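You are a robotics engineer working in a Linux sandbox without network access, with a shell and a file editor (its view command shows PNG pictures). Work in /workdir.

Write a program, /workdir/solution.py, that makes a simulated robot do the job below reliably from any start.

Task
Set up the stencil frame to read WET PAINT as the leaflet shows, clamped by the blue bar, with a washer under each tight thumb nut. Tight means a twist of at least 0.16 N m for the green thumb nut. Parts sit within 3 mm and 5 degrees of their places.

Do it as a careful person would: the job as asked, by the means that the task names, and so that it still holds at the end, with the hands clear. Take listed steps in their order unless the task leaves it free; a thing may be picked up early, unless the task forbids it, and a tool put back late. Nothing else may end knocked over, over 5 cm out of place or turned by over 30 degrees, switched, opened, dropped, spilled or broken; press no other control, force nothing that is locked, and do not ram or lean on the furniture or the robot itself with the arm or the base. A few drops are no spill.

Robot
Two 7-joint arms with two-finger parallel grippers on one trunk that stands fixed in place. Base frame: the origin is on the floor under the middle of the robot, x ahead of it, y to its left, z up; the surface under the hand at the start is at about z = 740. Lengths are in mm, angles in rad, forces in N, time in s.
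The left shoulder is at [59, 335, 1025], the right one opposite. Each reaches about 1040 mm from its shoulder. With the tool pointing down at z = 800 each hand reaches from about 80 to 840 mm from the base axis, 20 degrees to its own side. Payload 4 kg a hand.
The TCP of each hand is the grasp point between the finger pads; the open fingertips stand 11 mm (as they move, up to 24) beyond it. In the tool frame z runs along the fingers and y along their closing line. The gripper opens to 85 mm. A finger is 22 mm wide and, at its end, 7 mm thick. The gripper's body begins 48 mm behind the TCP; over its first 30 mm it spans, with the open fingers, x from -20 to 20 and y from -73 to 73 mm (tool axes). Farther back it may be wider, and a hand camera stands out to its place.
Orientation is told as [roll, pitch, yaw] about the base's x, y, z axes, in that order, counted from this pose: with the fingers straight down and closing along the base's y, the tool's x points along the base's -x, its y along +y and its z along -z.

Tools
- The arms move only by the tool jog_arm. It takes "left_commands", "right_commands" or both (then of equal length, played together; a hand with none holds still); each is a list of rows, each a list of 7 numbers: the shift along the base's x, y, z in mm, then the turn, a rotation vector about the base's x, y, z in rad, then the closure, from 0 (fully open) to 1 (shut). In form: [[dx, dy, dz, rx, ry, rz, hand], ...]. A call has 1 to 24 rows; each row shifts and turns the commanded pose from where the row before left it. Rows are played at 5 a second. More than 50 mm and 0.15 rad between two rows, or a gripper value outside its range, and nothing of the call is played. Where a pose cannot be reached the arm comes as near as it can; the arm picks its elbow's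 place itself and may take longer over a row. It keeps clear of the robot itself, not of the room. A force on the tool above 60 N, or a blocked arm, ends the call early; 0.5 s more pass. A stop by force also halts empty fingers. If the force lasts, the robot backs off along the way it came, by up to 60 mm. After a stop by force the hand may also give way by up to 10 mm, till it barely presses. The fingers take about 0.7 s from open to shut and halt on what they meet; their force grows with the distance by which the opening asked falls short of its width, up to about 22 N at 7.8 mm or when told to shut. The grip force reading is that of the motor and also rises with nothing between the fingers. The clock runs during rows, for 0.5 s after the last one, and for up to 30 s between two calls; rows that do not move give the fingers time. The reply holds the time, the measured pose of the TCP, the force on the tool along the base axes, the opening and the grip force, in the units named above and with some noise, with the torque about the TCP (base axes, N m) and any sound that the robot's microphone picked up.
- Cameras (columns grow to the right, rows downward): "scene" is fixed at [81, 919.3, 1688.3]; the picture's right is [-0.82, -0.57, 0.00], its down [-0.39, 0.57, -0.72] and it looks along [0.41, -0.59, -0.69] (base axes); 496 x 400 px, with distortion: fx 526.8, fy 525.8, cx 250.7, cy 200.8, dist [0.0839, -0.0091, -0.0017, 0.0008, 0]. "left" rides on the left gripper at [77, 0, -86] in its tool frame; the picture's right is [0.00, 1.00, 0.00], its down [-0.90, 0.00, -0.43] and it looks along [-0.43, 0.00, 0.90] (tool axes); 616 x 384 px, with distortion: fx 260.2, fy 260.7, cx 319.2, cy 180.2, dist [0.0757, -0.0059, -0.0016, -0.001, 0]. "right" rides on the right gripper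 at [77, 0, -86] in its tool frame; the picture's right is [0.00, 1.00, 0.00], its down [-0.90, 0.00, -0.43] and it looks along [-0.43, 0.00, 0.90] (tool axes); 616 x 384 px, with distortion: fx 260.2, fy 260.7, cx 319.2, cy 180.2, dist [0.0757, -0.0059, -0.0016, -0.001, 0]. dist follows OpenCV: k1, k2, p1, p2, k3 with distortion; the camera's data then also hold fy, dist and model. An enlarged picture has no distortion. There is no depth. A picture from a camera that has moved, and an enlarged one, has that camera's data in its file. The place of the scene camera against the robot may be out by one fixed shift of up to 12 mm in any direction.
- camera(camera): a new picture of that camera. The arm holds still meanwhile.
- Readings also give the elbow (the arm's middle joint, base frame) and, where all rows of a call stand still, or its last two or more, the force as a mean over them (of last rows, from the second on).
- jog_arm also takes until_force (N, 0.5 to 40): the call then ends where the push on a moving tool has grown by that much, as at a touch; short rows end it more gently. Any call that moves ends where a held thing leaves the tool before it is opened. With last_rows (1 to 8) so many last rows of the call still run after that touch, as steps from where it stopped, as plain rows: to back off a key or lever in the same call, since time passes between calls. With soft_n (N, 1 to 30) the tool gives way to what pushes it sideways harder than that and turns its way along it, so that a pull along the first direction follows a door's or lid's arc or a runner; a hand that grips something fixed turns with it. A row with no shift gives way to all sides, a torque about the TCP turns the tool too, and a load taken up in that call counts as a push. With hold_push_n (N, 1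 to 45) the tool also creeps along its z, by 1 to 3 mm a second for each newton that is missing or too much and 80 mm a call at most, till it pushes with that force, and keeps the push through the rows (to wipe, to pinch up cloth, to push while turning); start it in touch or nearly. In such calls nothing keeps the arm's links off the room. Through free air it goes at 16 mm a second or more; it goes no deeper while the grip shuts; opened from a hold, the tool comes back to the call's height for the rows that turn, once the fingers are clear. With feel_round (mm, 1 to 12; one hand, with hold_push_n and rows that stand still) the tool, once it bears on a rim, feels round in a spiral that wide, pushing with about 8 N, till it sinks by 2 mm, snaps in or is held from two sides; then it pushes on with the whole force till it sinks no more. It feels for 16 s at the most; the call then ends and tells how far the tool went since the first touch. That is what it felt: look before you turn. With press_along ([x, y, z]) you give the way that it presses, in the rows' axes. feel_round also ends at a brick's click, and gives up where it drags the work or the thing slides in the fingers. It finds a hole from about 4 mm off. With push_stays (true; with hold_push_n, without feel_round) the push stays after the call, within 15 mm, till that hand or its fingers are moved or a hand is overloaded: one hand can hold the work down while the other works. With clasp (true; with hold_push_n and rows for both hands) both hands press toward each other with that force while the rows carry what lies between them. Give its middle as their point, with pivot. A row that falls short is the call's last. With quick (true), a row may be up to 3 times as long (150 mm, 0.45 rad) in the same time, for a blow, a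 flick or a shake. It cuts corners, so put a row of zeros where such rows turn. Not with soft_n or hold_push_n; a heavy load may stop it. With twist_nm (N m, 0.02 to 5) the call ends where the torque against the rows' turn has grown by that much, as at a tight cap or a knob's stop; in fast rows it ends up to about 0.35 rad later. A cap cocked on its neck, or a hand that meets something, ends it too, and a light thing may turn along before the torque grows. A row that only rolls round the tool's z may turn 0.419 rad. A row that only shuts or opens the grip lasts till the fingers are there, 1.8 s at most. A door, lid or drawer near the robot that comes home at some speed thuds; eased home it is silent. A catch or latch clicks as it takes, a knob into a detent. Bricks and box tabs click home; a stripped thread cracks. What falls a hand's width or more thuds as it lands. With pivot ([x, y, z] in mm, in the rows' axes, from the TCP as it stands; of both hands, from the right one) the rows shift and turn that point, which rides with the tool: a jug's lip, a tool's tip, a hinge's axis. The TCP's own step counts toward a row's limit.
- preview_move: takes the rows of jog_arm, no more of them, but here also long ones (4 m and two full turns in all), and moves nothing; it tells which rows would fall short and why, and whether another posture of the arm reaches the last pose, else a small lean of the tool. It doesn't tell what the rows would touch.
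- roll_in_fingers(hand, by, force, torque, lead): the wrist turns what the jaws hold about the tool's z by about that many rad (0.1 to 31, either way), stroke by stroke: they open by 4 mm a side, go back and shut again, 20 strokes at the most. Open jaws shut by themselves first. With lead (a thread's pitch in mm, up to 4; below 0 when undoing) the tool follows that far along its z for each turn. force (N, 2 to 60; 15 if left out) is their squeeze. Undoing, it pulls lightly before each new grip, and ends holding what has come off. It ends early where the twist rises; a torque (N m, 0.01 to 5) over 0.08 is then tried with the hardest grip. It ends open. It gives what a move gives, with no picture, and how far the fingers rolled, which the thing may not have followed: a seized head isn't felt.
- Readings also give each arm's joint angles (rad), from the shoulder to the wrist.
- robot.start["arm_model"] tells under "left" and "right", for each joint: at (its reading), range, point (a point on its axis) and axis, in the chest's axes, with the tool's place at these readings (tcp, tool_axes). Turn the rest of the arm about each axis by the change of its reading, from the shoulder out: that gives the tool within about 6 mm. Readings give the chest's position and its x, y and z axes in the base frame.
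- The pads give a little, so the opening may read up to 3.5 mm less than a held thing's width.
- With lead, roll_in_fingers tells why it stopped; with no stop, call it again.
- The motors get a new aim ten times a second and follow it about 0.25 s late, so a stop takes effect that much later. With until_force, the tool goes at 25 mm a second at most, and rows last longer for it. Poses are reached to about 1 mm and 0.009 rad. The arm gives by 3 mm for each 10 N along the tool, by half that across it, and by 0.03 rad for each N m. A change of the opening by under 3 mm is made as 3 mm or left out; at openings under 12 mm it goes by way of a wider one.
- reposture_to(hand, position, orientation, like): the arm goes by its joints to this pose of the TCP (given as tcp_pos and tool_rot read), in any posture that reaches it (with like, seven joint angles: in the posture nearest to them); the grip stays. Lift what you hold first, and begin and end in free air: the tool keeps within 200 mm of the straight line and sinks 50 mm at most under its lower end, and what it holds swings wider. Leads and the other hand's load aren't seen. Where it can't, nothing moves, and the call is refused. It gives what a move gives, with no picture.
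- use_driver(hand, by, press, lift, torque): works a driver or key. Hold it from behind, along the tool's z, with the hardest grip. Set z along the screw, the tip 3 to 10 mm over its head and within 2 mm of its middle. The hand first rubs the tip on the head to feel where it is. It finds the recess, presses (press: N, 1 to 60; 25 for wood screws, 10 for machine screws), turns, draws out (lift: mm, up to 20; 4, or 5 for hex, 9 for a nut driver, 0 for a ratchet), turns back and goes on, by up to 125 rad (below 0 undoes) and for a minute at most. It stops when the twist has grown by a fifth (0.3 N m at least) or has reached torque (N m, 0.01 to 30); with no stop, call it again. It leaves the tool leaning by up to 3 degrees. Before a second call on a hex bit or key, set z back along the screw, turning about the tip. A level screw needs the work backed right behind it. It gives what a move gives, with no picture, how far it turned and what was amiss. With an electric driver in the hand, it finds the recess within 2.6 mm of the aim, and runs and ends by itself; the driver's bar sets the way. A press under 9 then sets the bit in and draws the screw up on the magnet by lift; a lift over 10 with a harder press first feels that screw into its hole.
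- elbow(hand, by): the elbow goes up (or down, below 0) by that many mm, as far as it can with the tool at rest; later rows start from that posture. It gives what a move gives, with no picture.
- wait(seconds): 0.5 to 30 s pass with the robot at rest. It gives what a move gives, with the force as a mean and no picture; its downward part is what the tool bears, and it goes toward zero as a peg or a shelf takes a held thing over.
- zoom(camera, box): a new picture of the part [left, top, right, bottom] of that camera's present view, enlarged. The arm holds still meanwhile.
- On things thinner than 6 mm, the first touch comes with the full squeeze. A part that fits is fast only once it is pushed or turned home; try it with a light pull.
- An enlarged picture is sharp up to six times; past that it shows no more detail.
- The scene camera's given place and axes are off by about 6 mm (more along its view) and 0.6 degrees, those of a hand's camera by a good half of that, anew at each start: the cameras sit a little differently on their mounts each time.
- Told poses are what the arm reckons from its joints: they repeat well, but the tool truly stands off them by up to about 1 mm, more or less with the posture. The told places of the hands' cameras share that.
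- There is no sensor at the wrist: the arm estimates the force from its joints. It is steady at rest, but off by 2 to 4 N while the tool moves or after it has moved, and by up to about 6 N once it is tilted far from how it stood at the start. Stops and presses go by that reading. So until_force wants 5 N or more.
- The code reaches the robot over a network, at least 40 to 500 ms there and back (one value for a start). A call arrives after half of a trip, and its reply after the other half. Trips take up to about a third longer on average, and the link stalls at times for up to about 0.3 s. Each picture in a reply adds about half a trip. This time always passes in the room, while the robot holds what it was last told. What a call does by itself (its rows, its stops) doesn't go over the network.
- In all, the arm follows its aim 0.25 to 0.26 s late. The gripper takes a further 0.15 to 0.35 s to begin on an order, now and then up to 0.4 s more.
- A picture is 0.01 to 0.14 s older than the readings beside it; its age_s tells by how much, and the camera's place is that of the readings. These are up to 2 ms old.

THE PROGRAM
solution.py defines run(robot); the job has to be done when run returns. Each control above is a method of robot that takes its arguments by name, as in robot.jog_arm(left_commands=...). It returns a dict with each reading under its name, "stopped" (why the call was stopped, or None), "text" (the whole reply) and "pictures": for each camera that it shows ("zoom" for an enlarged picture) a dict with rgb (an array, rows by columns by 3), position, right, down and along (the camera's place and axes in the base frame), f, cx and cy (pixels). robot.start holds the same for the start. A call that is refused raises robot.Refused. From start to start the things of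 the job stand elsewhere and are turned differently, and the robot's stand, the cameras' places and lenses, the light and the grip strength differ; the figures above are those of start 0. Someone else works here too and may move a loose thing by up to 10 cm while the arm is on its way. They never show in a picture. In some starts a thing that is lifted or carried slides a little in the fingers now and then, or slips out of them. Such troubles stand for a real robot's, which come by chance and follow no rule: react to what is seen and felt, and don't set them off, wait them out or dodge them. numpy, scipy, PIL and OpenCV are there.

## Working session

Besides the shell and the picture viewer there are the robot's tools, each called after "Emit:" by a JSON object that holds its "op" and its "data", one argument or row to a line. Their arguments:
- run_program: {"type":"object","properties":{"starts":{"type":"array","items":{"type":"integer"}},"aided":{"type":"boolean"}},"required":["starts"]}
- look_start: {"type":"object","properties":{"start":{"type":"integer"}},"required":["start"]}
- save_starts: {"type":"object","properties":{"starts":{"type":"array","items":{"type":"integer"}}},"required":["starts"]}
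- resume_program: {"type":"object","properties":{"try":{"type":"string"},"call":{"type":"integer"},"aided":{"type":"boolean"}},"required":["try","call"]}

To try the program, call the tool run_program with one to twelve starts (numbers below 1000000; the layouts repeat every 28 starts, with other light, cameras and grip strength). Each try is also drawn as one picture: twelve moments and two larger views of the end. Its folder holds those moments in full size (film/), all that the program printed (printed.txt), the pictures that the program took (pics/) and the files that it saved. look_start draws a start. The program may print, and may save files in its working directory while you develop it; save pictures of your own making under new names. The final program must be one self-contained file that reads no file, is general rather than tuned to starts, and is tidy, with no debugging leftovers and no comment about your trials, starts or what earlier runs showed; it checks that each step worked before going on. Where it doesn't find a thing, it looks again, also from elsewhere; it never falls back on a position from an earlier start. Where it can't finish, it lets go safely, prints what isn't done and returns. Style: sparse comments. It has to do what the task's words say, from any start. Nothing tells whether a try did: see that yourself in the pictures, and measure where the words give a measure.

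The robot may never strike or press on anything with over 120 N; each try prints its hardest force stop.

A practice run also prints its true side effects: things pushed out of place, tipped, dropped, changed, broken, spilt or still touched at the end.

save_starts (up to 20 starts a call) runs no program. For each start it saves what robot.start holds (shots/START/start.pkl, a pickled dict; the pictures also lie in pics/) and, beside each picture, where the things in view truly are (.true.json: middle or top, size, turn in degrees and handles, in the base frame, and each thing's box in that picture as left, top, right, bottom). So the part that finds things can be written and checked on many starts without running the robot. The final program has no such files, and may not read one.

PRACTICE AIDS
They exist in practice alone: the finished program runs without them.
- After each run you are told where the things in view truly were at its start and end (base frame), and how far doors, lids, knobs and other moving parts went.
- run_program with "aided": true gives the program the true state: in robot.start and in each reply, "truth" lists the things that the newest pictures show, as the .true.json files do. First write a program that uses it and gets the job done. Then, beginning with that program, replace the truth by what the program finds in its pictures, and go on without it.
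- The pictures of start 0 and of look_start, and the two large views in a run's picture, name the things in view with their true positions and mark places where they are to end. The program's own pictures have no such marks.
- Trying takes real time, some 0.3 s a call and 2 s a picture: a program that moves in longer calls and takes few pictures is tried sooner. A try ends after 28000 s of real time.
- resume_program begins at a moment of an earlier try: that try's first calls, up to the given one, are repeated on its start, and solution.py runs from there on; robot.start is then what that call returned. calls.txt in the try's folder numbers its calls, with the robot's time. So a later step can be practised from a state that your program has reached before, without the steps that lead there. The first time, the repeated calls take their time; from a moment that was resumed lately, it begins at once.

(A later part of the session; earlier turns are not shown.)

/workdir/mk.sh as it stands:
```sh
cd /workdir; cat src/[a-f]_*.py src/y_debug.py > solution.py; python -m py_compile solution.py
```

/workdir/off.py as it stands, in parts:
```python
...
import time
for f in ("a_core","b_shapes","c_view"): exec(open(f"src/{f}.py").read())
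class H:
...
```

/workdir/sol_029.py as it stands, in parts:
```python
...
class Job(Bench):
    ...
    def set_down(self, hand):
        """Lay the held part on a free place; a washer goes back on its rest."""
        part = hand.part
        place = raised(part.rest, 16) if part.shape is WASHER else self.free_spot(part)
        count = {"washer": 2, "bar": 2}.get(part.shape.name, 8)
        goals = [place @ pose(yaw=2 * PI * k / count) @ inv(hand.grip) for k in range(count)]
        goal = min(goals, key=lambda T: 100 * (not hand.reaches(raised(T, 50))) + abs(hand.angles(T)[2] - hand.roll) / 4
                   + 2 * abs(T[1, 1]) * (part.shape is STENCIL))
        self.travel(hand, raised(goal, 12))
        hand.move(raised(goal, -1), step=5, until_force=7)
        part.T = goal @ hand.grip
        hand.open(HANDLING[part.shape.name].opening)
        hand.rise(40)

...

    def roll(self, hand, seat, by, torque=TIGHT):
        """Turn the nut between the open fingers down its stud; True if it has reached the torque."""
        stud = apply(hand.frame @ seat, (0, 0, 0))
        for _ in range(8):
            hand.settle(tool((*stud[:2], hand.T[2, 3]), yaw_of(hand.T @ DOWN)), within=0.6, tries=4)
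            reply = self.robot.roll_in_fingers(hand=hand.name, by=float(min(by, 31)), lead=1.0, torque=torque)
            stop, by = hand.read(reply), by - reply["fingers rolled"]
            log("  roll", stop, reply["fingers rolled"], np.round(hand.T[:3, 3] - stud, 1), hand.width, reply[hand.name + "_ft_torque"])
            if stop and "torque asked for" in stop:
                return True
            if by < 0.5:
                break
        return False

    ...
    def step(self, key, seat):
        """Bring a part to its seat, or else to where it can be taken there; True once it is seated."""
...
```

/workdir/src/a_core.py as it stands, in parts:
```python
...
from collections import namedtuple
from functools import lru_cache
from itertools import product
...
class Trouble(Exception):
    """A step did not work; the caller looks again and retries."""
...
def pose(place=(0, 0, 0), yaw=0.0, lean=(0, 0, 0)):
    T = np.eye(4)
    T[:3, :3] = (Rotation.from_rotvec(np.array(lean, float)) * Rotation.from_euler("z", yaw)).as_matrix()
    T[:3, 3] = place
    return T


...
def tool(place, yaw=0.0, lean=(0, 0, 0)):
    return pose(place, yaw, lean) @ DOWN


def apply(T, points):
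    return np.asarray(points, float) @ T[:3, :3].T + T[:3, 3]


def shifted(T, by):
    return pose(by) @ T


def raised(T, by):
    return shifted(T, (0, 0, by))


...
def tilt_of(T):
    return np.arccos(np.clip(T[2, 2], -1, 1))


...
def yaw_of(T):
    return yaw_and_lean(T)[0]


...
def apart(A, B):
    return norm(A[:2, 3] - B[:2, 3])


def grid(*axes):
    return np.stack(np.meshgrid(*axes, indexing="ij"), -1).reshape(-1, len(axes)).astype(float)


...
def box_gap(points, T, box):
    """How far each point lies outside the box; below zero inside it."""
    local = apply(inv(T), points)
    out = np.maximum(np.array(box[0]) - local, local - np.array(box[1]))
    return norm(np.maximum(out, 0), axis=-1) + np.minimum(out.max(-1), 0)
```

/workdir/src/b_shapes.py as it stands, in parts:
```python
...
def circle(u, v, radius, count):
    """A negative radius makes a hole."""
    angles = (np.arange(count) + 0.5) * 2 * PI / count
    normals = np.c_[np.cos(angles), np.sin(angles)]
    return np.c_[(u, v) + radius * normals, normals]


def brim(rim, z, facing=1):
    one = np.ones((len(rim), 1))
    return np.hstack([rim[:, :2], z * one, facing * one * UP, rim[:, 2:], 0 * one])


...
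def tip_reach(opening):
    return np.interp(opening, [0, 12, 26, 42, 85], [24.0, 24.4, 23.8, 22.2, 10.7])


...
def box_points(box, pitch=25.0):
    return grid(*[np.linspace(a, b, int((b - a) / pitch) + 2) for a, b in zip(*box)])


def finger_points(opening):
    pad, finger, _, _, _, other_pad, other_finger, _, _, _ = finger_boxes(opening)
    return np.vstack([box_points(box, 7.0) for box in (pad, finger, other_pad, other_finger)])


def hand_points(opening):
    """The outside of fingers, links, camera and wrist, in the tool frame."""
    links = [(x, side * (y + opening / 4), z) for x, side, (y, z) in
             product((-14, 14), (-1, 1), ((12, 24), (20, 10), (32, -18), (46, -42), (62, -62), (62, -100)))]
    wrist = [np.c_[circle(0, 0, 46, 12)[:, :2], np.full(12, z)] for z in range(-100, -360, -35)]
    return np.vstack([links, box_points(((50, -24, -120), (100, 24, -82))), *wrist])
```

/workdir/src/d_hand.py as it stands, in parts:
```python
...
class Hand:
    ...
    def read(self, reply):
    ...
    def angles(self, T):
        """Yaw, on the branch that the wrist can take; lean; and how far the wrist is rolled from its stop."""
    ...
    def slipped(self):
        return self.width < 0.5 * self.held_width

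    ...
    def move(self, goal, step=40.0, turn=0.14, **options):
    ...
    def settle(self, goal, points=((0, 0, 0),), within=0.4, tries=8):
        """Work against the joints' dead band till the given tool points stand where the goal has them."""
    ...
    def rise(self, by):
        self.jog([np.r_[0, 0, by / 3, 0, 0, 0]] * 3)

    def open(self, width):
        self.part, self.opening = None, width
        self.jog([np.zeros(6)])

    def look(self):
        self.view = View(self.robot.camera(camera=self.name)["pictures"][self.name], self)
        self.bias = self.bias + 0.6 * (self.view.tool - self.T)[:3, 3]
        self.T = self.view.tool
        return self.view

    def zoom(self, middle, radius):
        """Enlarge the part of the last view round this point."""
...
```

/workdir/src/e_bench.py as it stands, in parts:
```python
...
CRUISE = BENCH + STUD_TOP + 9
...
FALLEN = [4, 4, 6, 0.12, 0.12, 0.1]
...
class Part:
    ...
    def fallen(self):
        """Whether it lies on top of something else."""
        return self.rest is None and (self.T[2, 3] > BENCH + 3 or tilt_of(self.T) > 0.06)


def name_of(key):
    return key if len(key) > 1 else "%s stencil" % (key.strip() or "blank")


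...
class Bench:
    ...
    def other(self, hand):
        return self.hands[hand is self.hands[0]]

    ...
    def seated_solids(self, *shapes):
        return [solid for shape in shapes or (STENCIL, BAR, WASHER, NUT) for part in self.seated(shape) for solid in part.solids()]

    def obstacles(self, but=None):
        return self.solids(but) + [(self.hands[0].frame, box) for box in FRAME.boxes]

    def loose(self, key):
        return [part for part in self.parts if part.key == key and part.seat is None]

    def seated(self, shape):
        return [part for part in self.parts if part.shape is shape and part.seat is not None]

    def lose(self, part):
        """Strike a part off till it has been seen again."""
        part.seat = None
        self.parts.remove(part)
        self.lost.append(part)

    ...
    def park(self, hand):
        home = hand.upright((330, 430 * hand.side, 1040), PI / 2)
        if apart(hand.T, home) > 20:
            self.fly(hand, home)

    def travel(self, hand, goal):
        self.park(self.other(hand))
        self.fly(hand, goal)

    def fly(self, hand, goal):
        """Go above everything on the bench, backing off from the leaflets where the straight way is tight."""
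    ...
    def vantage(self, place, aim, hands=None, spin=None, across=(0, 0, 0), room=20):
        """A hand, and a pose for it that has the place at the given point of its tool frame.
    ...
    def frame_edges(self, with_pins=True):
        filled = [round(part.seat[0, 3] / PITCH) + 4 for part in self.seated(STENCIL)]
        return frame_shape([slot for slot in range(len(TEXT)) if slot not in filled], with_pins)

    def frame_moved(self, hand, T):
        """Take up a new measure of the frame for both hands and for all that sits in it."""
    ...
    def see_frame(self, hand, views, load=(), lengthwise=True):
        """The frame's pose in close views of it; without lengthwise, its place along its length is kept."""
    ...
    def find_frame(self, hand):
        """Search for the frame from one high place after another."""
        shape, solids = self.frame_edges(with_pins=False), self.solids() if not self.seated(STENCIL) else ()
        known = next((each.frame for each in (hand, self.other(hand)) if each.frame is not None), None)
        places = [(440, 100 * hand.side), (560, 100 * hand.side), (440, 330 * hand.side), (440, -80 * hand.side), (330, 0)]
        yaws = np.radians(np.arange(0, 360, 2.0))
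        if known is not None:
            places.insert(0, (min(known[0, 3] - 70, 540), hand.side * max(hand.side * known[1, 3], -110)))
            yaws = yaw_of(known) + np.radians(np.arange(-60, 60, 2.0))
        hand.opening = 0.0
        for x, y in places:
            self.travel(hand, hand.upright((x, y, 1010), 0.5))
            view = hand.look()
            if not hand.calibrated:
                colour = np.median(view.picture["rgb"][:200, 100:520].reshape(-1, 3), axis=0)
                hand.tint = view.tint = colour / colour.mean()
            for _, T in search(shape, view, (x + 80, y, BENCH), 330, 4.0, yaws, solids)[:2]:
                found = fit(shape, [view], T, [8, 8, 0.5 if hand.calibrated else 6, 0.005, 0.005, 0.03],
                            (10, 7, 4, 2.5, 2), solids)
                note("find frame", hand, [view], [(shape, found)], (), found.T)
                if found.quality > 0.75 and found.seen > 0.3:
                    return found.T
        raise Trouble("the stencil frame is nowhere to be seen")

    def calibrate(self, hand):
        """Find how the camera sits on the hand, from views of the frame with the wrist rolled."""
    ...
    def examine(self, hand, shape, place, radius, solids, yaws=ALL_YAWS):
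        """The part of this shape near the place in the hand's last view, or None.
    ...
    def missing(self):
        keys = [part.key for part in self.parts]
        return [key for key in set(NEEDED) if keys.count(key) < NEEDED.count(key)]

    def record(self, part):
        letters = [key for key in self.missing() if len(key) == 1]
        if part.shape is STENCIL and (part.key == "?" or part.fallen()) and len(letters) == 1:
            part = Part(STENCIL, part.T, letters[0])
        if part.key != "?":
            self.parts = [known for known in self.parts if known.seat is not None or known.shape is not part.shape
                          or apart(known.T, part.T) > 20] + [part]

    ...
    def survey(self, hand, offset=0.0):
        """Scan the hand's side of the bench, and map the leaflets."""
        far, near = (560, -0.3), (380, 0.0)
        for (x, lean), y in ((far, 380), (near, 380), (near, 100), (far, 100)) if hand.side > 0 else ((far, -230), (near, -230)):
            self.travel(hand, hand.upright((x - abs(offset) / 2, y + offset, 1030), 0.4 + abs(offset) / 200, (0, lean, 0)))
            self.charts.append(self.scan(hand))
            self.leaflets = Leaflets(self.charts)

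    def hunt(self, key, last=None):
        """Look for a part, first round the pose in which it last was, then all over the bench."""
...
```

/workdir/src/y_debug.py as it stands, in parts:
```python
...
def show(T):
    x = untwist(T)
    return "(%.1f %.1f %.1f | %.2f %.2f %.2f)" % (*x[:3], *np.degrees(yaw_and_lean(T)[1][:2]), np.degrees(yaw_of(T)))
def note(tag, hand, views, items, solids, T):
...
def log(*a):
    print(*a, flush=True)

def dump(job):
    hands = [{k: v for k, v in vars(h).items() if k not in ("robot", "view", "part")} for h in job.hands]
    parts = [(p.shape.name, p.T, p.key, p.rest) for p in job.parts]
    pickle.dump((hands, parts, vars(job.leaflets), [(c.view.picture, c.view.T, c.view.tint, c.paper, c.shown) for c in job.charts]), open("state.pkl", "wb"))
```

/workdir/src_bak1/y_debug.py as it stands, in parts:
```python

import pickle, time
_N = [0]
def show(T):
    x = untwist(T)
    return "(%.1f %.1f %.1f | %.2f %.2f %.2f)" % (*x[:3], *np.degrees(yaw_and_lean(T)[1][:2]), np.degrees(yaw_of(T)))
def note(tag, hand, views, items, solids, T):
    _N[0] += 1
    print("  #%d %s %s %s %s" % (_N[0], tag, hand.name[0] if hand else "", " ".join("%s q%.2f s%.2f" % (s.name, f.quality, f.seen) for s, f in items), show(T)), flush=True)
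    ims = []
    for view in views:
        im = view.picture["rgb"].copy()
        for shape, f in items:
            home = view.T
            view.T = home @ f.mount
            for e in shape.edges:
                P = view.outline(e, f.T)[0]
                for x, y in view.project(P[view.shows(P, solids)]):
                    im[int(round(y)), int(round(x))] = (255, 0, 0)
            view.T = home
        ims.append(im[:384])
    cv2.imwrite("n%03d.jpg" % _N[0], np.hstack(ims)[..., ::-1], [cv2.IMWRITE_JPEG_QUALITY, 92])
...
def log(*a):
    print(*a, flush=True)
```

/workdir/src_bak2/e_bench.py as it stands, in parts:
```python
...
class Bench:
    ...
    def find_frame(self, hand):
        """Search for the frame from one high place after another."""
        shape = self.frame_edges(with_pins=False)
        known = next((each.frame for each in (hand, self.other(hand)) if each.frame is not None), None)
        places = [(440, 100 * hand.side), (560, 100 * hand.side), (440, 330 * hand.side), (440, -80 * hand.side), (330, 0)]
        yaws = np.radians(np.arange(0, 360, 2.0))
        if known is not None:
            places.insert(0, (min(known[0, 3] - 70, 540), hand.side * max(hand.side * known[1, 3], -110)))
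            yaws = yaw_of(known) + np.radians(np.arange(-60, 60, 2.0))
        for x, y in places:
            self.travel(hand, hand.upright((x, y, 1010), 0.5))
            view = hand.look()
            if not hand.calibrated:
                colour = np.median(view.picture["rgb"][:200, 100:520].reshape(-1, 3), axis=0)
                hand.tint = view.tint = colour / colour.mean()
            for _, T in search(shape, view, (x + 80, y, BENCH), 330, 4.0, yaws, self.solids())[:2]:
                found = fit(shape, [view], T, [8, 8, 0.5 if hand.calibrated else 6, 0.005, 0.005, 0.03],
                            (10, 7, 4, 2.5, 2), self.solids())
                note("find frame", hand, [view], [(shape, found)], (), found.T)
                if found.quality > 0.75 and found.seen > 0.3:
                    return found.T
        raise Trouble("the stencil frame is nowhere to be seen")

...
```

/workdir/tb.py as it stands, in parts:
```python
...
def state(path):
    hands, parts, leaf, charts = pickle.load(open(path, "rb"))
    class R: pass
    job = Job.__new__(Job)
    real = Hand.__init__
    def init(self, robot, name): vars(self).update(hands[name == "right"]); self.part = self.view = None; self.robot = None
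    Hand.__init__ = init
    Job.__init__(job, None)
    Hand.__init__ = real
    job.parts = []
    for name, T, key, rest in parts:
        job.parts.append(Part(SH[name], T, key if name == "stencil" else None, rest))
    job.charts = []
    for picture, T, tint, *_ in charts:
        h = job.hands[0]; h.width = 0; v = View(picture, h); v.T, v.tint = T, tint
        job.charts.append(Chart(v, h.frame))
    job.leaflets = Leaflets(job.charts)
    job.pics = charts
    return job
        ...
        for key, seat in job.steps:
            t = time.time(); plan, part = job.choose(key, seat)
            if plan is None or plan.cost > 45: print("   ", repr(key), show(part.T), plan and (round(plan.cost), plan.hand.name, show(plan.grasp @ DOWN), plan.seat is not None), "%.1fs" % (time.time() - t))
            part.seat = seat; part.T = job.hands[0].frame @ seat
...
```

```bash
cd /workdir && python - <<'E'
def sub(path, old, new):
    s = open(path).read()
    assert s.count(old) == 1, (path, old, s.count(old))
    open(path, "w").write(s.replace(old, new))
p = "src/e_bench.py"
sub(p, '''        shape, solids = self.frame_edges(with_pins=False), self.solids() if not self.seated(STENCIL) else ()
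''', '''        shape = self.frame_edges(with_pins=False)
''')
sub(p, '''330, 4.0, yaws, solids)[:2]:
                found = fit(shape, [view], T, [8, 8, 0.5 if hand.calibrated else 6, 0.005, 0.005, 0.03],
                            (10, 7, 4, 2.5, 2), solids)
''', '''330, 4.0, yaws)[:2]:
                found = fit(shape, [view], T, [8, 8, 0.5 if hand.calibrated else 6, 0.005, 0.005, 0.03], (10, 7, 4, 2.5, 2))
''')
E
cat > src/f_job.py <<'E'

# ---------------------------------------------------------------- doing the job

# pinch: the gripped point; beyond: how far the fingertips pass it; floor: the least height of their corners;
# holes: the points that have to meet their pins; entry: their height over the bench when they first meet them.
Handling = namedtuple("Handling", "width opening pinch beyond floor holes entry")
HANDLING = {
    "stencil": Handling(2.0, 14.0, (0, LIP_V, 10), 5.5, 4.5, [(-10, PIN_V, 0), (10, PIN_V, 0), (0, LIP_V, 0)], PIN_TOP),
    "bar": Handling(15.0, 27.0, (0, 0, 8), 3.5, 4.0, [(-STUD_U, 0, 0), (STUD_U, 0, 0)], STUD_TOP),
    "washer": Handling(20.0, 31.0, (0, 0, 1), 4.5, -8.0, [(0, 0, 0)], STUD_TOP),
    "nut": Handling(25.6, 38.0, (0, 0, 11), 7.0, 3.0, [(0, 0, 0)], STUD_TOP),
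}
BAR_TOP, NUT_START = FRAME_TOP + 14, STUD_TOP - 10
NUT_SEAT = BAR_TOP + 2
NUT_WAIT = NUT_SEAT + 1  # a nut that bears alone levers the bar's other end up
SNUG, TIGHT, FIRM = 0.1, 0.24, 0.36
TRIES = 8
Plan = namedtuple("Plan", "cost hand grasp grip")


@lru_cache(maxsize=None)
def grasps(name):
    """Tool poses in the part's axes: cost, the pose to close at, and the pose that the pads then give."""
    how = HANDLING[name]
    yaws = {"washer": grid([-PI / 2, PI / 2], [0, -0.25, 0.25]), "nut": grid(np.arange(12) * PI / 6, [0])}
    shifts = {"stencil": (0, -6, 6), "bar": (0, -15, 15)}.get(name, (0,))
    sides = (0, -3.5, 3.5) if name in ("stencil", "bar") else (0,)
    swings = (0, -0.1, 0.1) if name == "bar" else (0, -0.1, 0.1, -0.2, 0.2, -0.35, 0.35, -0.5, 0.5)
    cants = (0, -0.07, 0.07, -0.14, 0.14) if name == "stencil" else (0,)
    tips = grid([-11, 11], [-how.opening / 2 - 5, how.opening / 2 + 5], [tip_reach(how.opening)])
    back = DOWN @ pose((0, 0, how.beyond - tip_reach(how.width)))
    options = []
    for (yaw, skew), shift, side, swing, cant in product(yaws.get(name, grid([0, PI], [0])), shifts, sides, swings, cants):
        pinch = pose(np.add(how.pinch, (shift, 0, 0)), yaw + skew)
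        grasp, square = pinch @ pose((0, side, 0), lean=(cant, swing, 0)) @ back, pinch @ pose(lean=(0, swing, 0)) @ back
        lift = max(0, how.floor - apply(grasp, tips)[:, 2].min())
        cost = 60 * abs(swing) + 250 * abs(cant) + 40 * abs(skew) + 1.5 * abs(shift) + 3.5 * abs(side)
        options.append((cost, raised(grasp, lift), raised(square, lift)))
    return sorted(options, key=lambda option: option[0])


def turned(seat, shape):
    """The poses in the frame that are as good as this one."""
    count = {"stencil": 1, "bar": 2}.get(shape.name, 12)
    return [seat @ pose(yaw=2 * PI * k / count) for k in range(count)]


def cheapest(options):
    return min(options, key=lambda option: option[0], default=None)


class Job(Bench):
    def __init__(self, robot):
        super().__init__(robot)
        self.steps = [(letter, pose((PITCH * (slot - 4), 0, FRAME_TOP))) for slot, letter in enumerate(TEXT)]
        self.steps.append(("bar", pose((0, STUD_V, FRAME_TOP + 2))))
        self.steps += [(key, pose((u, STUD_V, z))) for key, z in (("washer", BAR_TOP), ("nut", NUT_START))
                       for u in (-STUD_U, STUD_U)]
        self.setbacks, self.frame_lost, self.dice = 0, False, np.random.default_rng(0)
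        self.failures = (Trouble, robot.Refused, ValueError)

    def open_steps(self):
        return [(key, seat) for key, seat in self.steps
                if not any(part.key == key and part.seat is not None and apart(part.seat, seat) < 1 for part in self.parts)]

    # -------- choosing how to take a part

    def whim(self):
        """A cost that varies the choices after a setback."""
        return self.dice.uniform(0, 10 * max(0, self.setbacks - 1))

    def seat_for(self, hand, shape, grip, seat):
        """The cost and the pose of the best way to bring a part to its seat with this grip, or None."""
        options = []
        for option in turned(seat, shape):
            T = hand.frame @ option @ inv(grip)
            if tilt_of(T @ DOWN) < 0.3 and hand.reaches(T, 20) and hand.reaches(raised(T, 45), 20):
                # The camera should be over free pins, over the frame when at a stud, and away from the other hand.
                toward = (inv(hand.frame) @ T)[0, 0]
                cost = {"stencil": -4 * toward, "bar": -10 * hand.side * T[1, 0]}.get(
                    shape.name, 30 + 30 * toward * np.sign(seat[0, 3]))
                options.append((cost + abs(hand.angles(T)[2] - PI), option))
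        return cheapest(options)

    def plan(self, part, seat):
        """The best way to grip the part where it lies, or None."""
        how, best = HANDLING[part.shape.name], None
        body, fingers = hand_points(how.opening), finger_points(how.opening)
        near = [solid for solid in self.obstacles(part) if box_gap(apply(part.T, how.pinch), *solid) < 60]
        for base, grasp, square in grasps(part.shape.name):
            if best and base > best.cost + 10:
                break
            T = part.T @ grasp
            hands = [hand for hand in self.hands if hand.reaches(T) and hand.reaches(raised(T, 50))]
            headroom = self.leaflets.gap(apply(T, body)) if hands else 0
            if headroom < 5:
                continue
            room = min([box_gap(apply(T, fingers), *solid).min() for solid in near], default=9)
            if room < 1 and part.shape is not WASHER and not part.fallen():
                continue
            base += max(0, 20 - headroom) + 7 * max(0, 4 - room)
            for hand in hands:
                direct = self.seat_for(hand, part.shape, inv(square), seat)
                cost = base + (direct[0] if direct else 120) + apart(hand.T, T) / 100 + self.whim()
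                if (direct or part.shape is not WASHER) and (best is None or cost < best.cost):
                    best = Plan(cost, hand, grasp, inv(square))
        return best

    # -------- taking

    def confirm(self, hand, part):
        """Look at the part from just above it; a part that has gone is struck off."""
        view, solids = hand.look(), self.seated_solids(part.shape)
        if part.shape is BAR or part.fallen():
            spread = [0.01, 3, 2 if part.fallen() else 0.6, 0.004, 0.004, 0.01] if part.shape is BAR else FALLEN
            found = fit(part.shape, [view], part.T, spread, (6, 4, 2, 1.5), solids)
            note("confirm", hand, [view], [(part.shape, found)], solids, found.T)
            now = Part(part.shape, found.T, part.key) if found.quality > 0.6 else None
        else:
            guess = part.rest if part.shape is WASHER else part.T
            yaws = yaw_of(guess) + np.radians(np.arange(-12, 13, 3))
            now = self.examine(hand, part.shape, np.r_[guess[:2, 3], BENCH], 9, solids, yaws)
        if now is None or now.key not in (part.key, "?"):
            self.lose(part)
            raise Trouble("the %s isn't where it was" % part.name)
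        if part.shape is NUT:
            now.T = now.T @ pose(yaw=yaw_of(inv(now.T) @ part.T))
        part.T, part.rest = now.T, now.rest

    def pick(self, part, plan):
        hand, how = plan.hand, HANDLING[part.shape.name]
        hand.opening = how.opening
        self.travel(hand, raised(part.T @ plan.grasp, 45))
        self.confirm(hand, part)
        goal = part.T @ plan.grasp
        hand.move(raised(goal, 18))
        hand.settle(raised(goal, 18), [(0, 0, 20)], within=0.7, tries=3)
        if hand.move(goal, step=6, until_force=8) and hand.T[2, 3] > goal[2, 3] + 2.5:
            self.lose(part)
            raise Trouble("the fingers came down on something beside the %s" % part.name)
        hand.open(0.0)
        log("  pick", show(inv(goal) @ hand.T), hand.width)
        if not 0.5 * how.width < hand.width < how.width + 2.5:
            hand.open(how.opening)
            self.lose(part)
            raise Trouble("the fingers missed the %s" % part.name)
        off = apply(inv(hand.T) @ part.T, how.pinch) - apply(plan.grip, how.pinch)
        grip = shifted(plan.grip, off * (1, 0, 1))  # along their closing line the pads centre the part
        hand.part, hand.grip, hand.held_width = part, grip, hand.width
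        hand.rise(12)

    def way_out(self, part, seat):
        """The slide over the bench that best brings the part to where it can be gripped."""
        rim = apply(part.T, box_points(part.shape.boxes[0], 12))
        rim = rim[rim[:, 2] > part.T[2, 3] + 1]
        near = [solid for solid in self.obstacles(part) if box_gap(rim, *solid).min() < 210]
        options = []
        for length, angle in product((15, *range(30, 200, 20)), np.radians(np.arange(0, 360, 15))):
            shift = length * np.array([np.cos(angle), np.sin(angle), 0])
            swept = np.vstack([rim + s * shift for s in np.linspace(15 / length, 1, length // 10)])
            room = min([box_gap(swept, *solid).min() for solid in near], default=9)
            options.append((length / 2 + 15 * max(0, 8 - room) + 10 * max(0, -self.leaflets.gap(swept)) + self.whim(), shift))
        best, home = (400, None), part.T
        for cost, shift in sorted(options, key=lambda option: option[0]):
            if cost < best[0]:
                part.T = shifted(home, 0.85 * shift)
                plan = self.plan(part, seat)
                if plan and cost + plan.cost < best[0]:
                    best = cost + plan.cost, shift
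        part.T = home
        return best[1]

    def drag(self, part, seat):
        """Slide a part under the shut fingertips to a place where it can be gripped."""
        shift = None if part.shape is WASHER else self.way_out(part, seat)
        if shift is None:
            self.lose(part)
            raise Trouble("the %s is out of reach" % part.name)
        top = (0, 0, part.shape.boxes[0][1][2])
        middle = apply(part.T, top)
        hand, T = self.vantage(middle, (0, 0, tip_reach(0)), room=6)
        log("DRAG", shift, hand.name, show(T @ DOWN))
        hand.opening = 0.0
        self.travel(hand, raised(T, 55))
        self.confirm(hand, part)
        T = shifted(T, apply(part.T, top) - middle)
        T = raised(T, middle[2] - apply(T, finger_points(0))[:, 2].min())
        self.lose(part)
        hand.move(raised(T, 7), step=15)
        if hand.jog([np.r_[0, 0, -1.0, 0, 0, 0]] * 14, until_force=6):
            log("  touch", hand.T[2, 3] - T[2, 3], hand.force)
            count = int(norm(shift) / 6)
            hand.jog([np.r_[shift / count, 0, 0, 0]] * count)
            part.T = shifted(part.T, shift)
        hand.rise(30)

    # -------- measuring what is held

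    def see_grip(self, hand, views, solids=()):
        """Measure how the part sits in the fingers."""
        shape, best = hand.part.shape, None
        pads = inv(hand.grip) @ pose((0, 0, 18))
        reaches = {"bar": (10, 7, 4, 2.5, 1.5, 1), "stencil": (5, 3, 2, 1.2, 1)}.get(shape.name, (3, 2, 1.2, 0.8, 0.6))
        for x, z, swing in ((0, 0, 0), (-4, 0, 0), (4, 0, 0), (0, 5, 0), (0, 0, -0.25), (0, 0, 0.25), (-9, 0, 0), (9, 0, 0)):
            start = hand.T @ hand.grip @ pads @ pose((x, 0, z), lean=(0, swing * (0.15 if shape is BAR else 1), 0)) @ inv(pads)
            found = fit(shape, views, start, [4, 0.03 if shape is STENCIL else 0.5, 1.5, 0.002, 0.1, 0.01], reaches, solids, pads)
            if best is None or found.quality > best.quality + 0.03:
                best = found
            if best.quality > 0.85:
                break
        note("grip", hand, views, [(shape, best)], solids, inv(pads) @ inv(hand.grip) @ inv(hand.T) @ best.T @ pads)
        if best.quality < 0.55:
            raise Trouble("the %s doesn't sit well in the fingers" % hand.part.name)
        hand.grip = inv(hand.T) @ best.T

    def measure(self, hand):
        """The frame's pose, with the grip measured in the same pictures."""
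        part, views = hand.part, [hand.look()]
        load = [(hand.T @ hand.grip, np.array(box) + [[-2], [2]]) for box in part.shape.boxes]
        frame = self.see_frame(hand, views, load, lengthwise=part.shape is not BAR)
        if part.shape is BAR:  # the other hand sees one end; its views are shifted to agree on the frame
            helper = self.other(hand)
            ends = self.see_stud(helper)
            agree = frame @ inv(self.see_frame(helper, ends, load))
            for view in ends:
                view.T, view.fingers = agree @ view.T, [(agree @ T, box) for T, box in view.fingers]
            views += ends
        elif part.shape is not STENCIL:
            views = [hand.zoom(apply(hand.T @ hand.grip, (0, 0, 8 * (part.shape is NUT))), 19)]
        self.see_grip(hand, views, self.seated_solids(STENCIL) if part.shape is STENCIL else [])
        return frame

    def near_stud(self, hand):
        studs = apply(hand.frame, [(u, STUD_V, STUD_TOP) for u in (-STUD_U, STUD_U)])
        return studs[(hand.side * studs[:, 1]).argmax()]

    def watch_stud(self, hand):
        hand.opening = 0.0
        self.fly(hand, self.vantage(self.near_stud(hand), (22, 0, 80), [hand], across=hand.frame[:3, 0])[1])

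    def see_stud(self, hand):
        return [hand.look(), hand.zoom(self.near_stud(hand), 38)]

    # -------- checking a seat

    def hover(self, shape, seat):
        """Bring a hand over a seat as if to grip the part in it; returns the hand and the seat as it is turned."""
        grip = inv(grasps(shape.name)[0][2])
        options = []
        for hand in self.hands:
            option = self.seat_for(hand, shape, grip, seat)
            if option:
                T = raised(hand.frame @ option[1] @ inv(grip), 32)
                options.append((option[0] + apart(hand.T, T) / 40 + norm(T[:3, 3] - hand.shoulder) / 20, hand, T, option[1]))
        if not options:
            raise Trouble("no hand reaches the %s's seat" % shape.name)
        _, hand, T, seat = cheapest(options)
        hand.opening = HANDLING[shape.name].opening
        self.travel(hand, T)
        return hand, seat

    def see_seated(self, hand, part, seat):
        """The pose in the frame of a part that is in or near its seat, or None."""
        shape = part.shape
        views = self.see_stud(hand) if shape is BAR else [hand.look()]
        frame = self.see_frame(hand, views, [(hand.frame @ seat, box) for box in shape.boxes])
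        solids = [solid for other in self.seated(shape) if other is not part for solid in other.solids()]
        about, starts = np.eye(4), [seat]
        if shape is STENCIL:  # one that has missed its pins lies on them, sloping down to its lip
            about, spread = pose((0, LIP_V, 0)), [1.5, 0.7, 0.2, 0.06, 0.004, 0.03]
            starts.append(seat @ about @ pose(lean=(0.1, 0, 0)) @ inv(about))
            solids += [(frame @ seat @ pose((u, PIN_V, 0)), ((-2.5, -2.5, 0), (2.5, 2.5, 8))) for u in (-10, 10)]
        else:
            spread = {"bar": [1, 1, 1.5, 0.004, 0.004, 0.004], "washer": [1.5, 1.5, 0.2, 0.01, 0.01, 0.001],
                      "nut": [0.1, 0.1, 3, 0.01, 0.01, 0.001]}[shape.name]
            solids += [(frame, box) for box in FRAME.boxes[2:]]
            if shape is not BAR:
                views = [hand.zoom(apply(frame @ seat, (0, 0, 8 * (shape is NUT))), 22)]
            if shape is NUT:
                starts += [raised(seat, z - seat[2, 3]) for z in (NUT_SEAT, NUT_START)]
        found = max((fit(shape, views, frame @ start, spread, (3, 2, 1.5, 1), solids, about) for start in starts),
                    key=lambda option: option.quality)
        note("seated", hand, views, [(shape, found)], solids, inv(seat) @ inv(frame) @ found.T)
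        return inv(frame) @ found.T if found.quality > 0.6 else None

    def sits(self, hand, part, seat):
        """Look whether the part is in its seat; of the bar, the end near the hand."""
        at, holes = self.see_seated(hand, part, seat), HANDLING[part.shape.name].holes
        if at is None:
            return False
        miss = apply(at, holes) - apply(seat, holes)
        if part.shape is BAR:
            miss = miss[[norm(apply(hand.frame @ seat, holes) - hand.T[:3, 3], axis=1).argmin()]]
        log("  sits", np.round(miss, 2).tolist())
        return abs(miss[:, :2]).max() < 2.7 and miss[:, 2].max() < (5 if part.shape is BAR else 3.5)

    def check(self, part, seat, hand=None):
        """Look at the seat, with the given hand from where it stands; a part that is in it is recorded as seated."""
        if part.shape is BAR:
            for each in self.hands:
                self.watch_stud(each)
        elif hand is None:
            hand, seat = self.hover(part.shape, seat)
        if not all(self.sits(each, part, seat) for each in (self.hands if part.shape is BAR else [hand])):
            return False
        part.seat, part.T = seat, self.hands[0].frame @ seat
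        self.parts = [known for known in self.parts if known is not part] + [part]
        return True

    # -------- putting

    def line_up(self, hand, seat, within):
        """Bring the held part to a pose in the frame, looking till it is there."""
        holes = HANDLING[hand.part.shape.name].holes
        for attempt in range(5):
            frame = self.measure(hand)
            miss = apply(inv(frame) @ hand.T @ hand.grip, holes) - apply(seat, holes)
            log("  miss", np.round(miss, 2).tolist())
            goal = frame @ seat @ inv(hand.grip)
            if tilt_of(goal @ DOWN) > 0.45 or not hand.reaches(goal, 3):
                raise Trouble("the %s has turned too far in the fingers" % hand.part.name)
            level = abs(miss[:, 2]).max() < (2.5 if hand.part.shape is BAR else 1.3)
            if level and norm(miss[:, :2], axis=1).max() < within * (1 + 0.25 * attempt):
                return goal
            if abs(miss).max() > 3:
                hand.move(goal, step=10, turn=0.04, until_force=12)
            hand.settle(goal, apply(hand.grip, holes))
            if within > 1.5:
                return goal
        raise Trouble("the %s won't line up" % hand.part.name)

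    def insert(self, hand, seat):
        part, how = hand.part, HANDLING[hand.part.shape.name]
        is_bar = part.shape is BAR
        above = raised(seat, how.entry + (4 if is_bar else 2.2) - seat[2, 3])
        # A stencil comes down a little way off its neighbour, till it is past the neighbour's lip.
        aside = sum(3 * np.sign(seat[0, 3] - other.seat[0, 3]) for other in self.seated(STENCIL)
                    if part.shape is STENCIL and apart(seat, other.seat) < 1.5 * PITCH)
        high = shifted(above, (aside, 0, 10))
        self.travel(hand, hand.frame @ raised(high, max(0, CRUISE + 12 * is_bar - BENCH - high[2, 3])) @ inv(hand.grip))
        if is_bar:
            self.watch_stud(self.other(hand))
        hand.move(raised(self.line_up(hand, high, 9), -10), step=4, until_force=7)
        for _ in range(4):
            goal = self.line_up(hand, above, 0.55)
            drop = above[2, 3] - seat[2, 3] + (-2.5 if is_bar else 0.3)
            touched = hand.jog([np.r_[0, 0, -drop / 6, 0, 0, 0]] * 6, until_force=7)
            if part.shape is STENCIL:
                if self.sits(hand, part, seat):
                    return
            else:
                miss = apply(inv(self.measure(hand)) @ hand.T @ hand.grip, how.holes) - apply(seat, how.holes)
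                log("  down", touched, np.round(miss, 2).tolist())
                if miss[:, 2].max() < (15 if is_bar else 5.5) and abs(miss[:, :2]).max() < 3.5:
                    return
            hand.rise(goal[2, 3] + 2 - hand.T[2, 3])
        raise Trouble("the %s won't go on" % part.name)

    def release(self, hand, seat):
        """Let go, and look whether the part has stayed in its seat."""
        part = hand.part
        part.T = hand.T @ hand.grip
        self.lose(part)
        hand.open(HANDLING[part.shape.name].opening)
        if part.shape is NUT:
            self.roll(hand, seat, 2 * PI * (NUT_START - NUT_WAIT), SNUG)
            seat = raised(seat, NUT_WAIT - NUT_START)
        hand.rise(32)
        if not self.check(part, seat, hand):
            raise Trouble("the %s isn't in its seat" % part.name)
        self.lost.remove(part)

    def free_spot(self, part):
        """The nearest bare place beside the frame that both hands reach."""
        frame = self.hands[0].frame
        spots = np.array([spot for spot in grid(np.arange(280, 680, 15), frame[1, 3] + np.arange(-300, 300, 15), [BENCH])
                          if all(norm(spot + (0, 0, 330) - hand.shoulder) < hand.span - 60 for hand in self.hands)])
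        outline = box_points(((-202, -8, 0), (202, 8, 0)), 20) if part.shape is BAR else brim(circle(0, 0, 42, 16), 0)[:, :3]
        points = (spots[:, None] + outline @ frame[:3, :3].T).reshape(-1, 3)
        room = np.min([box_gap(points, *solid) for solid in self.obstacles(part)], axis=0).reshape(len(spots), -1).min(1)
        cost = norm(spots - part.T[:3, 3], axis=1) + 100 * np.maximum(0, 25 - room)
        return pose(spots[cost.argmin()], yaw_of(frame))

    def set_down(self, hand):
        """Lay the held part on a free place; a washer goes back on its rest."""
        part = hand.part
        place = raised(part.rest, 16) if part.shape is WASHER else self.free_spot(part)
        count = 2 if part.shape in (WASHER, BAR) else 8
        start = PI / 2 - yaw_of(inv(hand.grip) @ DOWN) if part.shape is WASHER else 0
        goals = [place @ pose(yaw=start + 2 * PI * k / count) @ inv(hand.grip) for k in range(count)]
        goal = min(goals, key=lambda T: 100 * (not hand.reaches(raised(T, 50))) + abs(hand.angles(T)[2] - hand.roll) / 4
                   + 2 * abs(T[1, 1]) * (part.shape is STENCIL))
        self.travel(hand, raised(goal, 12))
        hand.move(raised(goal, -1), step=5, until_force=7)
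        self.lose(part)
        hand.open(HANDLING[part.shape.name].opening)
        hand.rise(40)

    # -------- the nuts

    def roll(self, hand, seat, by, torque):
        """Turn the nut between the open fingers down its stud; True if it has reached the torque."""
        stud = (hand.frame @ seat)[:2, 3]
        for _ in range(8):
            hand.settle(tool((*stud, hand.T[2, 3]), yaw_of(hand.T @ DOWN)), within=0.6, tries=4)
            reply = self.robot.roll_in_fingers(hand=hand.name, by=float(min(by, 31)), lead=1.0, torque=torque)
            stop, by = hand.read(reply), by - reply["fingers rolled"]
            log("  roll", torque, stop, reply["fingers rolled"], np.round(hand.T[:2, 3] - stud, 1), hand.width)
            if stop and "torque asked for" in stop:
                return True
            if by < 0.5:
                break
        return False

    def screw(self, nut, torque):
        """Turn a nut that is on its stud down to the torque; with none, to just short of its washer."""
        hand, seat = self.hover(NUT, nut.seat)
        at = self.see_seated(hand, nut, seat)
        if at is None:
            self.lose(nut)
            raise Trouble("the nut isn't on its stud")
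        height, end = np.clip(at[2, 3], NUT_SEAT, NUT_START), NUT_SEAT if torque else NUT_WAIT
        goal = raised(hand.frame @ seat @ grasps("nut")[0][2], height - seat[2, 3])
        hand.settle(raised(goal, 24), within=0.7, tries=4)
        if hand.move(goal, step=6, until_force=8) and hand.T[2, 3] > goal[2, 3] + 2.5:
            raise Trouble("the fingers came down on the nut")
        reached = self.roll(hand, seat, max(1, 2 * PI * (height - end + (3 if torque else 0))), torque or SNUG)
        for _ in range(3 if torque == TIGHT else 0):  # the torque is only estimated, so go well past it
            self.roll(hand, seat, 1.2, FIRM)
        hand.rise(32)
        at = self.see_seated(hand, nut, raised(seat, end - seat[2, 3]))
        if at is None or at[2, 3] > end + 1.8 or (torque and not reached):
            raise Trouble("the nut isn't down tight")
        nut.seat = raised(seat, end - seat[2, 3])
        return True

    # -------- the steps

    def relocate_frame(self):
        hand = min(self.hands, key=lambda each: 1000 * bool(each.part) - each.side * each.frame[1, 3])
        found = self.find_frame(hand)
        for each in self.hands:
            each.frame = found
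        self.frame_moved(hand, found)
        self.frame_lost = False

    def recover(self):
        """Get back to a known bench, and to empty hands unless it is only the frame that has moved."""
        for hand in self.hands:
            if hand.part and hand.slipped():
                self.lose(hand.part)
                hand.open(HANDLING[hand.part.shape.name].opening)
        if self.frame_lost:
            self.relocate_frame()
            if not self.lost:
                return
        for hand in self.hands:
            if hand.part:
                self.set_down(hand)
        while self.lost:
            part = self.lost[-1]
            seats = [seat for key, seat in self.open_steps()
                     if key == part.key and apart(self.hands[0].frame @ seat, part.T) < 30]
            if part.key in self.missing() and not any(self.check(part, seat) for seat in seats):
                self.hunt(part.key, part.T)
            self.lost.pop()

    def fetch(self, key, seat):
        """Take a part for the seat; returns the hand that holds it, or None if the part had to be slid first."""
        if not self.loose(key):
            self.hunt(key)
        options = [(self.plan(part, seat), part) for part in self.loose(key)]
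        goal = self.hands[0].frame @ seat
        plan, part = min(options, key=lambda o: (o[0].cost if o[0] else 400) + apart(o[1].T, goal) / 10)
        log("PLAN", part.name, show(part.T), plan and (round(plan.cost), plan.hand.name, show(plan.grasp @ DOWN)))
        if plan is None:
            self.drag(part, seat)
            return None
        self.pick(part, plan)
        return plan.hand

    def place(self, count):
        """Work on the first open seat; True once so many seats are filled."""
        for key, seat in self.open_steps()[:1] if self.filled() < count else ():
            hand = next((each for each in self.hands if each.part), None) or self.fetch(key, seat)
            option = hand and hand.part.key == key and self.seat_for(hand, hand.part.shape, hand.grip, seat)
            if option:
                self.insert(hand, option[1])
                self.release(hand, option[1])
        return self.filled() >= count

    def filled(self):
        """How many seats are filled, counted in order."""
        left = [id(seat) for _, seat in self.open_steps()]
        return next((k for k, (_, seat) in enumerate(self.steps) if id(seat) in left), len(self.steps))

    def turn_nut(self, index, torque):
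        if not self.place(len(self.steps)):
            return False
        nut = sorted(self.seated(NUT), key=lambda part: part.seat[0, 3])[index]
        return (not torque and nut.seat[2, 3] < NUT_WAIT + 0.5) or self.screw(nut, torque)

    def prepare(self, hand):
        if not hand.calibrated:
            self.calibrate(hand)
        self.survey(hand)
        return True

    def persist(self, step, *details):
        """Repeat a step till it has worked, looking again after each setback."""
        reason = "it keeps going wrong"
        for self.setbacks in range(TRIES):
            try:
                self.recover()
                if step(*details):
                    return
            except self.failures as trouble:
                log_trouble(trouble)
                reason, self.frame_lost = trouble, self.frame_lost or isinstance(trouble, FrameLost)
        raise Trouble(reason)

    def stand_back(self):
        for hand in sorted(self.hands, key=lambda each: not each.part):
            try:
                if hand.part and not hand.slipped():
                    self.set_down(hand)
                self.park(hand)
            except self.failures:
                if hand.part:
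                    hand.part = None
                    hand.jog([np.r_[0, 0, -12.0, 0, 0, 0]] * 24, until_force=7)
                    hand.open(45.0)
                hand.rise(90)

    def run(self):
        try:
            for hand in self.hands:
                self.persist(self.prepare, hand)
            dump(self)
            for count in range(1, len(self.steps) + 1):
                self.persist(self.place, count)
            for index, torque in ((0, 0), (1, 0), (1, SNUG), (0, TIGHT), (1, TIGHT), (0, TIGHT)):
                self.persist(self.turn_nut, index, torque)
        except Trouble as trouble:
            left = ["placing the " + name_of(key) for key, _ in self.open_steps()] + ["tightening the nuts"]
            print("Stopped: %s. Not done: %s." % (trouble, ", ".join(left)))
        self.stand_back()


def run(robot):
    Job(robot).run()
E
cat >> src/y_debug.py <<'E'


def log_jog(hand, stop):
    if hand.part and (hand.slipped() or (stop and "as much as was asked" not in stop) or abs(hand.width - hand.held_width) > 0.7):
        at = hand.T @ hand.grip
        print("HELD", hand.part.name, "width", hand.width, "of", hand.held_width, "at", np.round(at[:3, 3], 1), "before", np.round(hand.part.T[:3, 3], 1), stop, flush=True)
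    elif stop and "as much as was asked" not in stop:
        print("STOP", stop, flush=True)
def log_trouble(trouble):
    print("TROUBLE", type(trouble).__name__, trouble, flush=True)
    if not isinstance(trouble, Trouble):
        import traceback; traceback.print_exc()
E
sh mk.sh && sed -i 's/plan, part = job.choose(key, seat)/plan, part = min([(job.plan(p, seat), p) for p in job.loose(key)], key=lambda o: (o[0].cost if o[0] else 400) + apart(o[1].T, job.hands[0].frame @ seat) \/ 10)/; s/, plan.seat is not None)/, bool(job.seat_for(plan.hand, part.shape, plan.grip, seat)))/; s/Job.__init__(job, None)/R.Refused = KeyError; Job.__init__(job, R)/' tb.py && time python tb.py
```

```text
28 shoulder [  60.  335. 1025.] 735 310
    'P' (814.1 347.9 740.4 | -0.47 -0.80 72.00) None 0.0s
29 shoulder [  60.  335. 1025.] 735 310
    'P' (760.2 502.5 739.5 | 1.34 -0.38 53.40) None 0.1s
30 shoulder [  58.  335. 1025.] 735 310
31 shoulder [  60.  335. 1025.] 735 310
32 shoulder [  64.  326. 1025.] 735 310
    'T' (855.4 -39.7 739.5 | 1.20 -0.57 -158.95) (155, 'right', '(8.9 -37.0 31.1 | 0.00 28.65 0.00)', False) 0.0s
33 shoulder [  59.  336. 1025.] 735 310
35 shoulder [  61.  335. 1025.] 735 310
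37 shoulder [  60.  335. 1025.] 735 310
38 shoulder [  58.  335. 1025.] 735 310
    'T' (804.6 -197.4 738.7 | -1.44 -1.32 130.10) None 0.0s
40 shoulder [  60.  335. 1025.] 735 310
real	0m16.075s
user	0m21.238s
sys	0m0.204s
```

```bash
cd /workdir && cat > ed.py <<'E'
def sub(path, old, new):
    path = "src/" + {"a": "a_core", "b": "b_shapes", "c": "c_view", "d": "d_hand", "e": "e_bench", "f": "f_job", "y": "y_debug"}[path] + ".py"
    s = open(path).read()
    assert s.count(old) == 1, (path, old, s.count(old))
    open(path, "w").write(s.replace(old, new))
def between(path, start, end, new):
    path = "src/" + {"a": "a_core", "b": "b_shapes", "c": "c_view", "d": "d_hand", "e": "e_bench", "f": "f_job", "y": "y_debug"}[path] + ".py"
    s = open(path).read()
    assert s.count(start) == 1, (path, start, s.count(start))
    i = s.index(start); j = s.index(end, i)
    open(path, "w").write(s[:i] + new + s[j:])
E
python - <<'E'
from ed import *
sub("a", "from functools", "from contextlib import suppress\nfrom functools")
sub("f", "TRIES = 8", "TRIES = 10")
between("f", "    def open_steps(self):", "    # -------- choosing how", '''    def open_steps(self, count=None):
        taken = [(part.key, part.seat) for part in self.parts if part.seat is not None]
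        return [(key, seat) for key, seat in self.steps[:count] if not any(key == k and apart(seat, s) < 1 for k, s in taken)]

''')
sub("f", '''        start = PI / 2 - yaw_of(inv(hand.grip) @ DOWN) if part.shape is WASHER else 0
        goals = [place @ pose(yaw=start + 2 * PI * k / count)''', '''        goals = [place @ pose(yaw=2 * PI * k / count)''')
sub("f", "how.entry + (4 if is_bar else 2.2)", "how.entry + (6 if is_bar else 2.2)")
sub("f", "self.roll(hand, seat, 2 * PI * (NUT_START - NUT_WAIT), SNUG)", "self.roll(hand, seat, 2 * PI * (NUT_START - NUT_WAIT))")
sub("f", "def roll(self, hand, seat, by, torque):", "def roll(self, hand, seat, by, torque=TIGHT):")
sub("f", "torque or SNUG)", "torque or TIGHT)")
between("f", "    def recover(self):", "        if self.frame_lost:", '''    def note_slips(self):
        for hand in self.hands:
            if hand.part and hand.slipped():
                self.lose(hand.part)
                hand.part = None

    def recover(self):
        """Get back to a known bench, and to empty hands unless it is only the frame that has moved."""
        self.note_slips()
''')
between("f", "    def place(self, count):", "    def turn_nut(", '''    def place(self, count):
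        """Work on the first open seat; True once so many seats are filled."""
        for key, seat in self.open_steps(count)[:1]:
            hand = next((each for each in self.hands if each.part), None) or self.fetch(key, seat)
            option = hand and hand.part.key == key and self.seat_for(hand, hand.part.shape, hand.grip, seat)
            if option:
                self.insert(hand, option[1])
                self.release(hand, option[1])
        return not self.open_steps(count)

''')
sub("f", '''        for self.setbacks in range(TRIES):
            try:
''', '''        for attempt in range(TRIES):
            self.setbacks = attempt
            try:
''')
between("f", "    def stand_back(self):", "    def run(self):", '''    def stand_back(self):
        self.note_slips()
        for action, hand in product((self.set_down, Hand.let_go, self.park), self.hands):
            if hand.part or action == self.park:
                with suppress(*self.failures):
                    action(hand)

''')
sub("d", '''    def look(self):''', '''    def let_go(self):
        """Lower what is held till it touches something, and open."""
        self.part = None
        self.jog([np.r_[0, 0, -12.0, 0, 0, 0]] * 24, until_force=7)
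        self.open(45.0)

    def look(self):''')
sub("e", '''        if part.key != "?":
''', '''        on_stud = any(box_gap(part.T[:3, 3], self.hands[0].frame, stud) < 1 for stud in FRAME.boxes[2:])
        if part.key != "?" and not on_stud:
''')
E
sh mk.sh; cat > t4.py <<'E'
from tb import *
import time
job = state("runs/029_start0/state.pkl")
P=[p for p in job.parts if p.key=="P"][0]
t=time.time(); s=job.way_out(P, job.steps[4][1]); print(s, time.time()-t)
t=time.time(); h,T=job.vantage(apply(P.T,(0,0,2)),(0,0,24),room=6); print(h.name, show(T@DOWN), job.leaflets.gap(apply(T,hand_points(0))), time.time()-t)
job = state("runs/029_start2/state.pkl")
W=[p for p in job.parts if p.key=="W"][0]
for x in (722, 720.8, 718, 714, 708):
    W.T=pose((x,39.3,740),np.radians(-94.2)); t=time.time(); plan=job.plan(W,job.steps[0][1])
    print(x, plan and (plan.cost, show(plan.grasp@DOWN)), None if plan else job.way_out(W,job.steps[0][1]), time.time()-t)
E
python t4.py
```

```text
[-63.63961031  63.63961031   0.        ] 1.3200387954711914
left (808.5 349.2 765.9 | 0.21 -11.46 87.01) 12.59999942779541 0.08978128433227539
722 (np.float64(230.28669372809497), '(-14.9 -36.0 32.5 | 8.02 -28.65 0.00)') None 0.324429988861084
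720.8 None [10.60660172 10.60660172  0.        ] 1.7656817436218262
718 None [14.48888739  3.88228568  0.        ] 1.4562852382659912
714 None [28.97777479  7.76457135  0.        ] 1.9470462799072266
708 None [25.98076211 15.          0.        ] 2.7817721366882324
```

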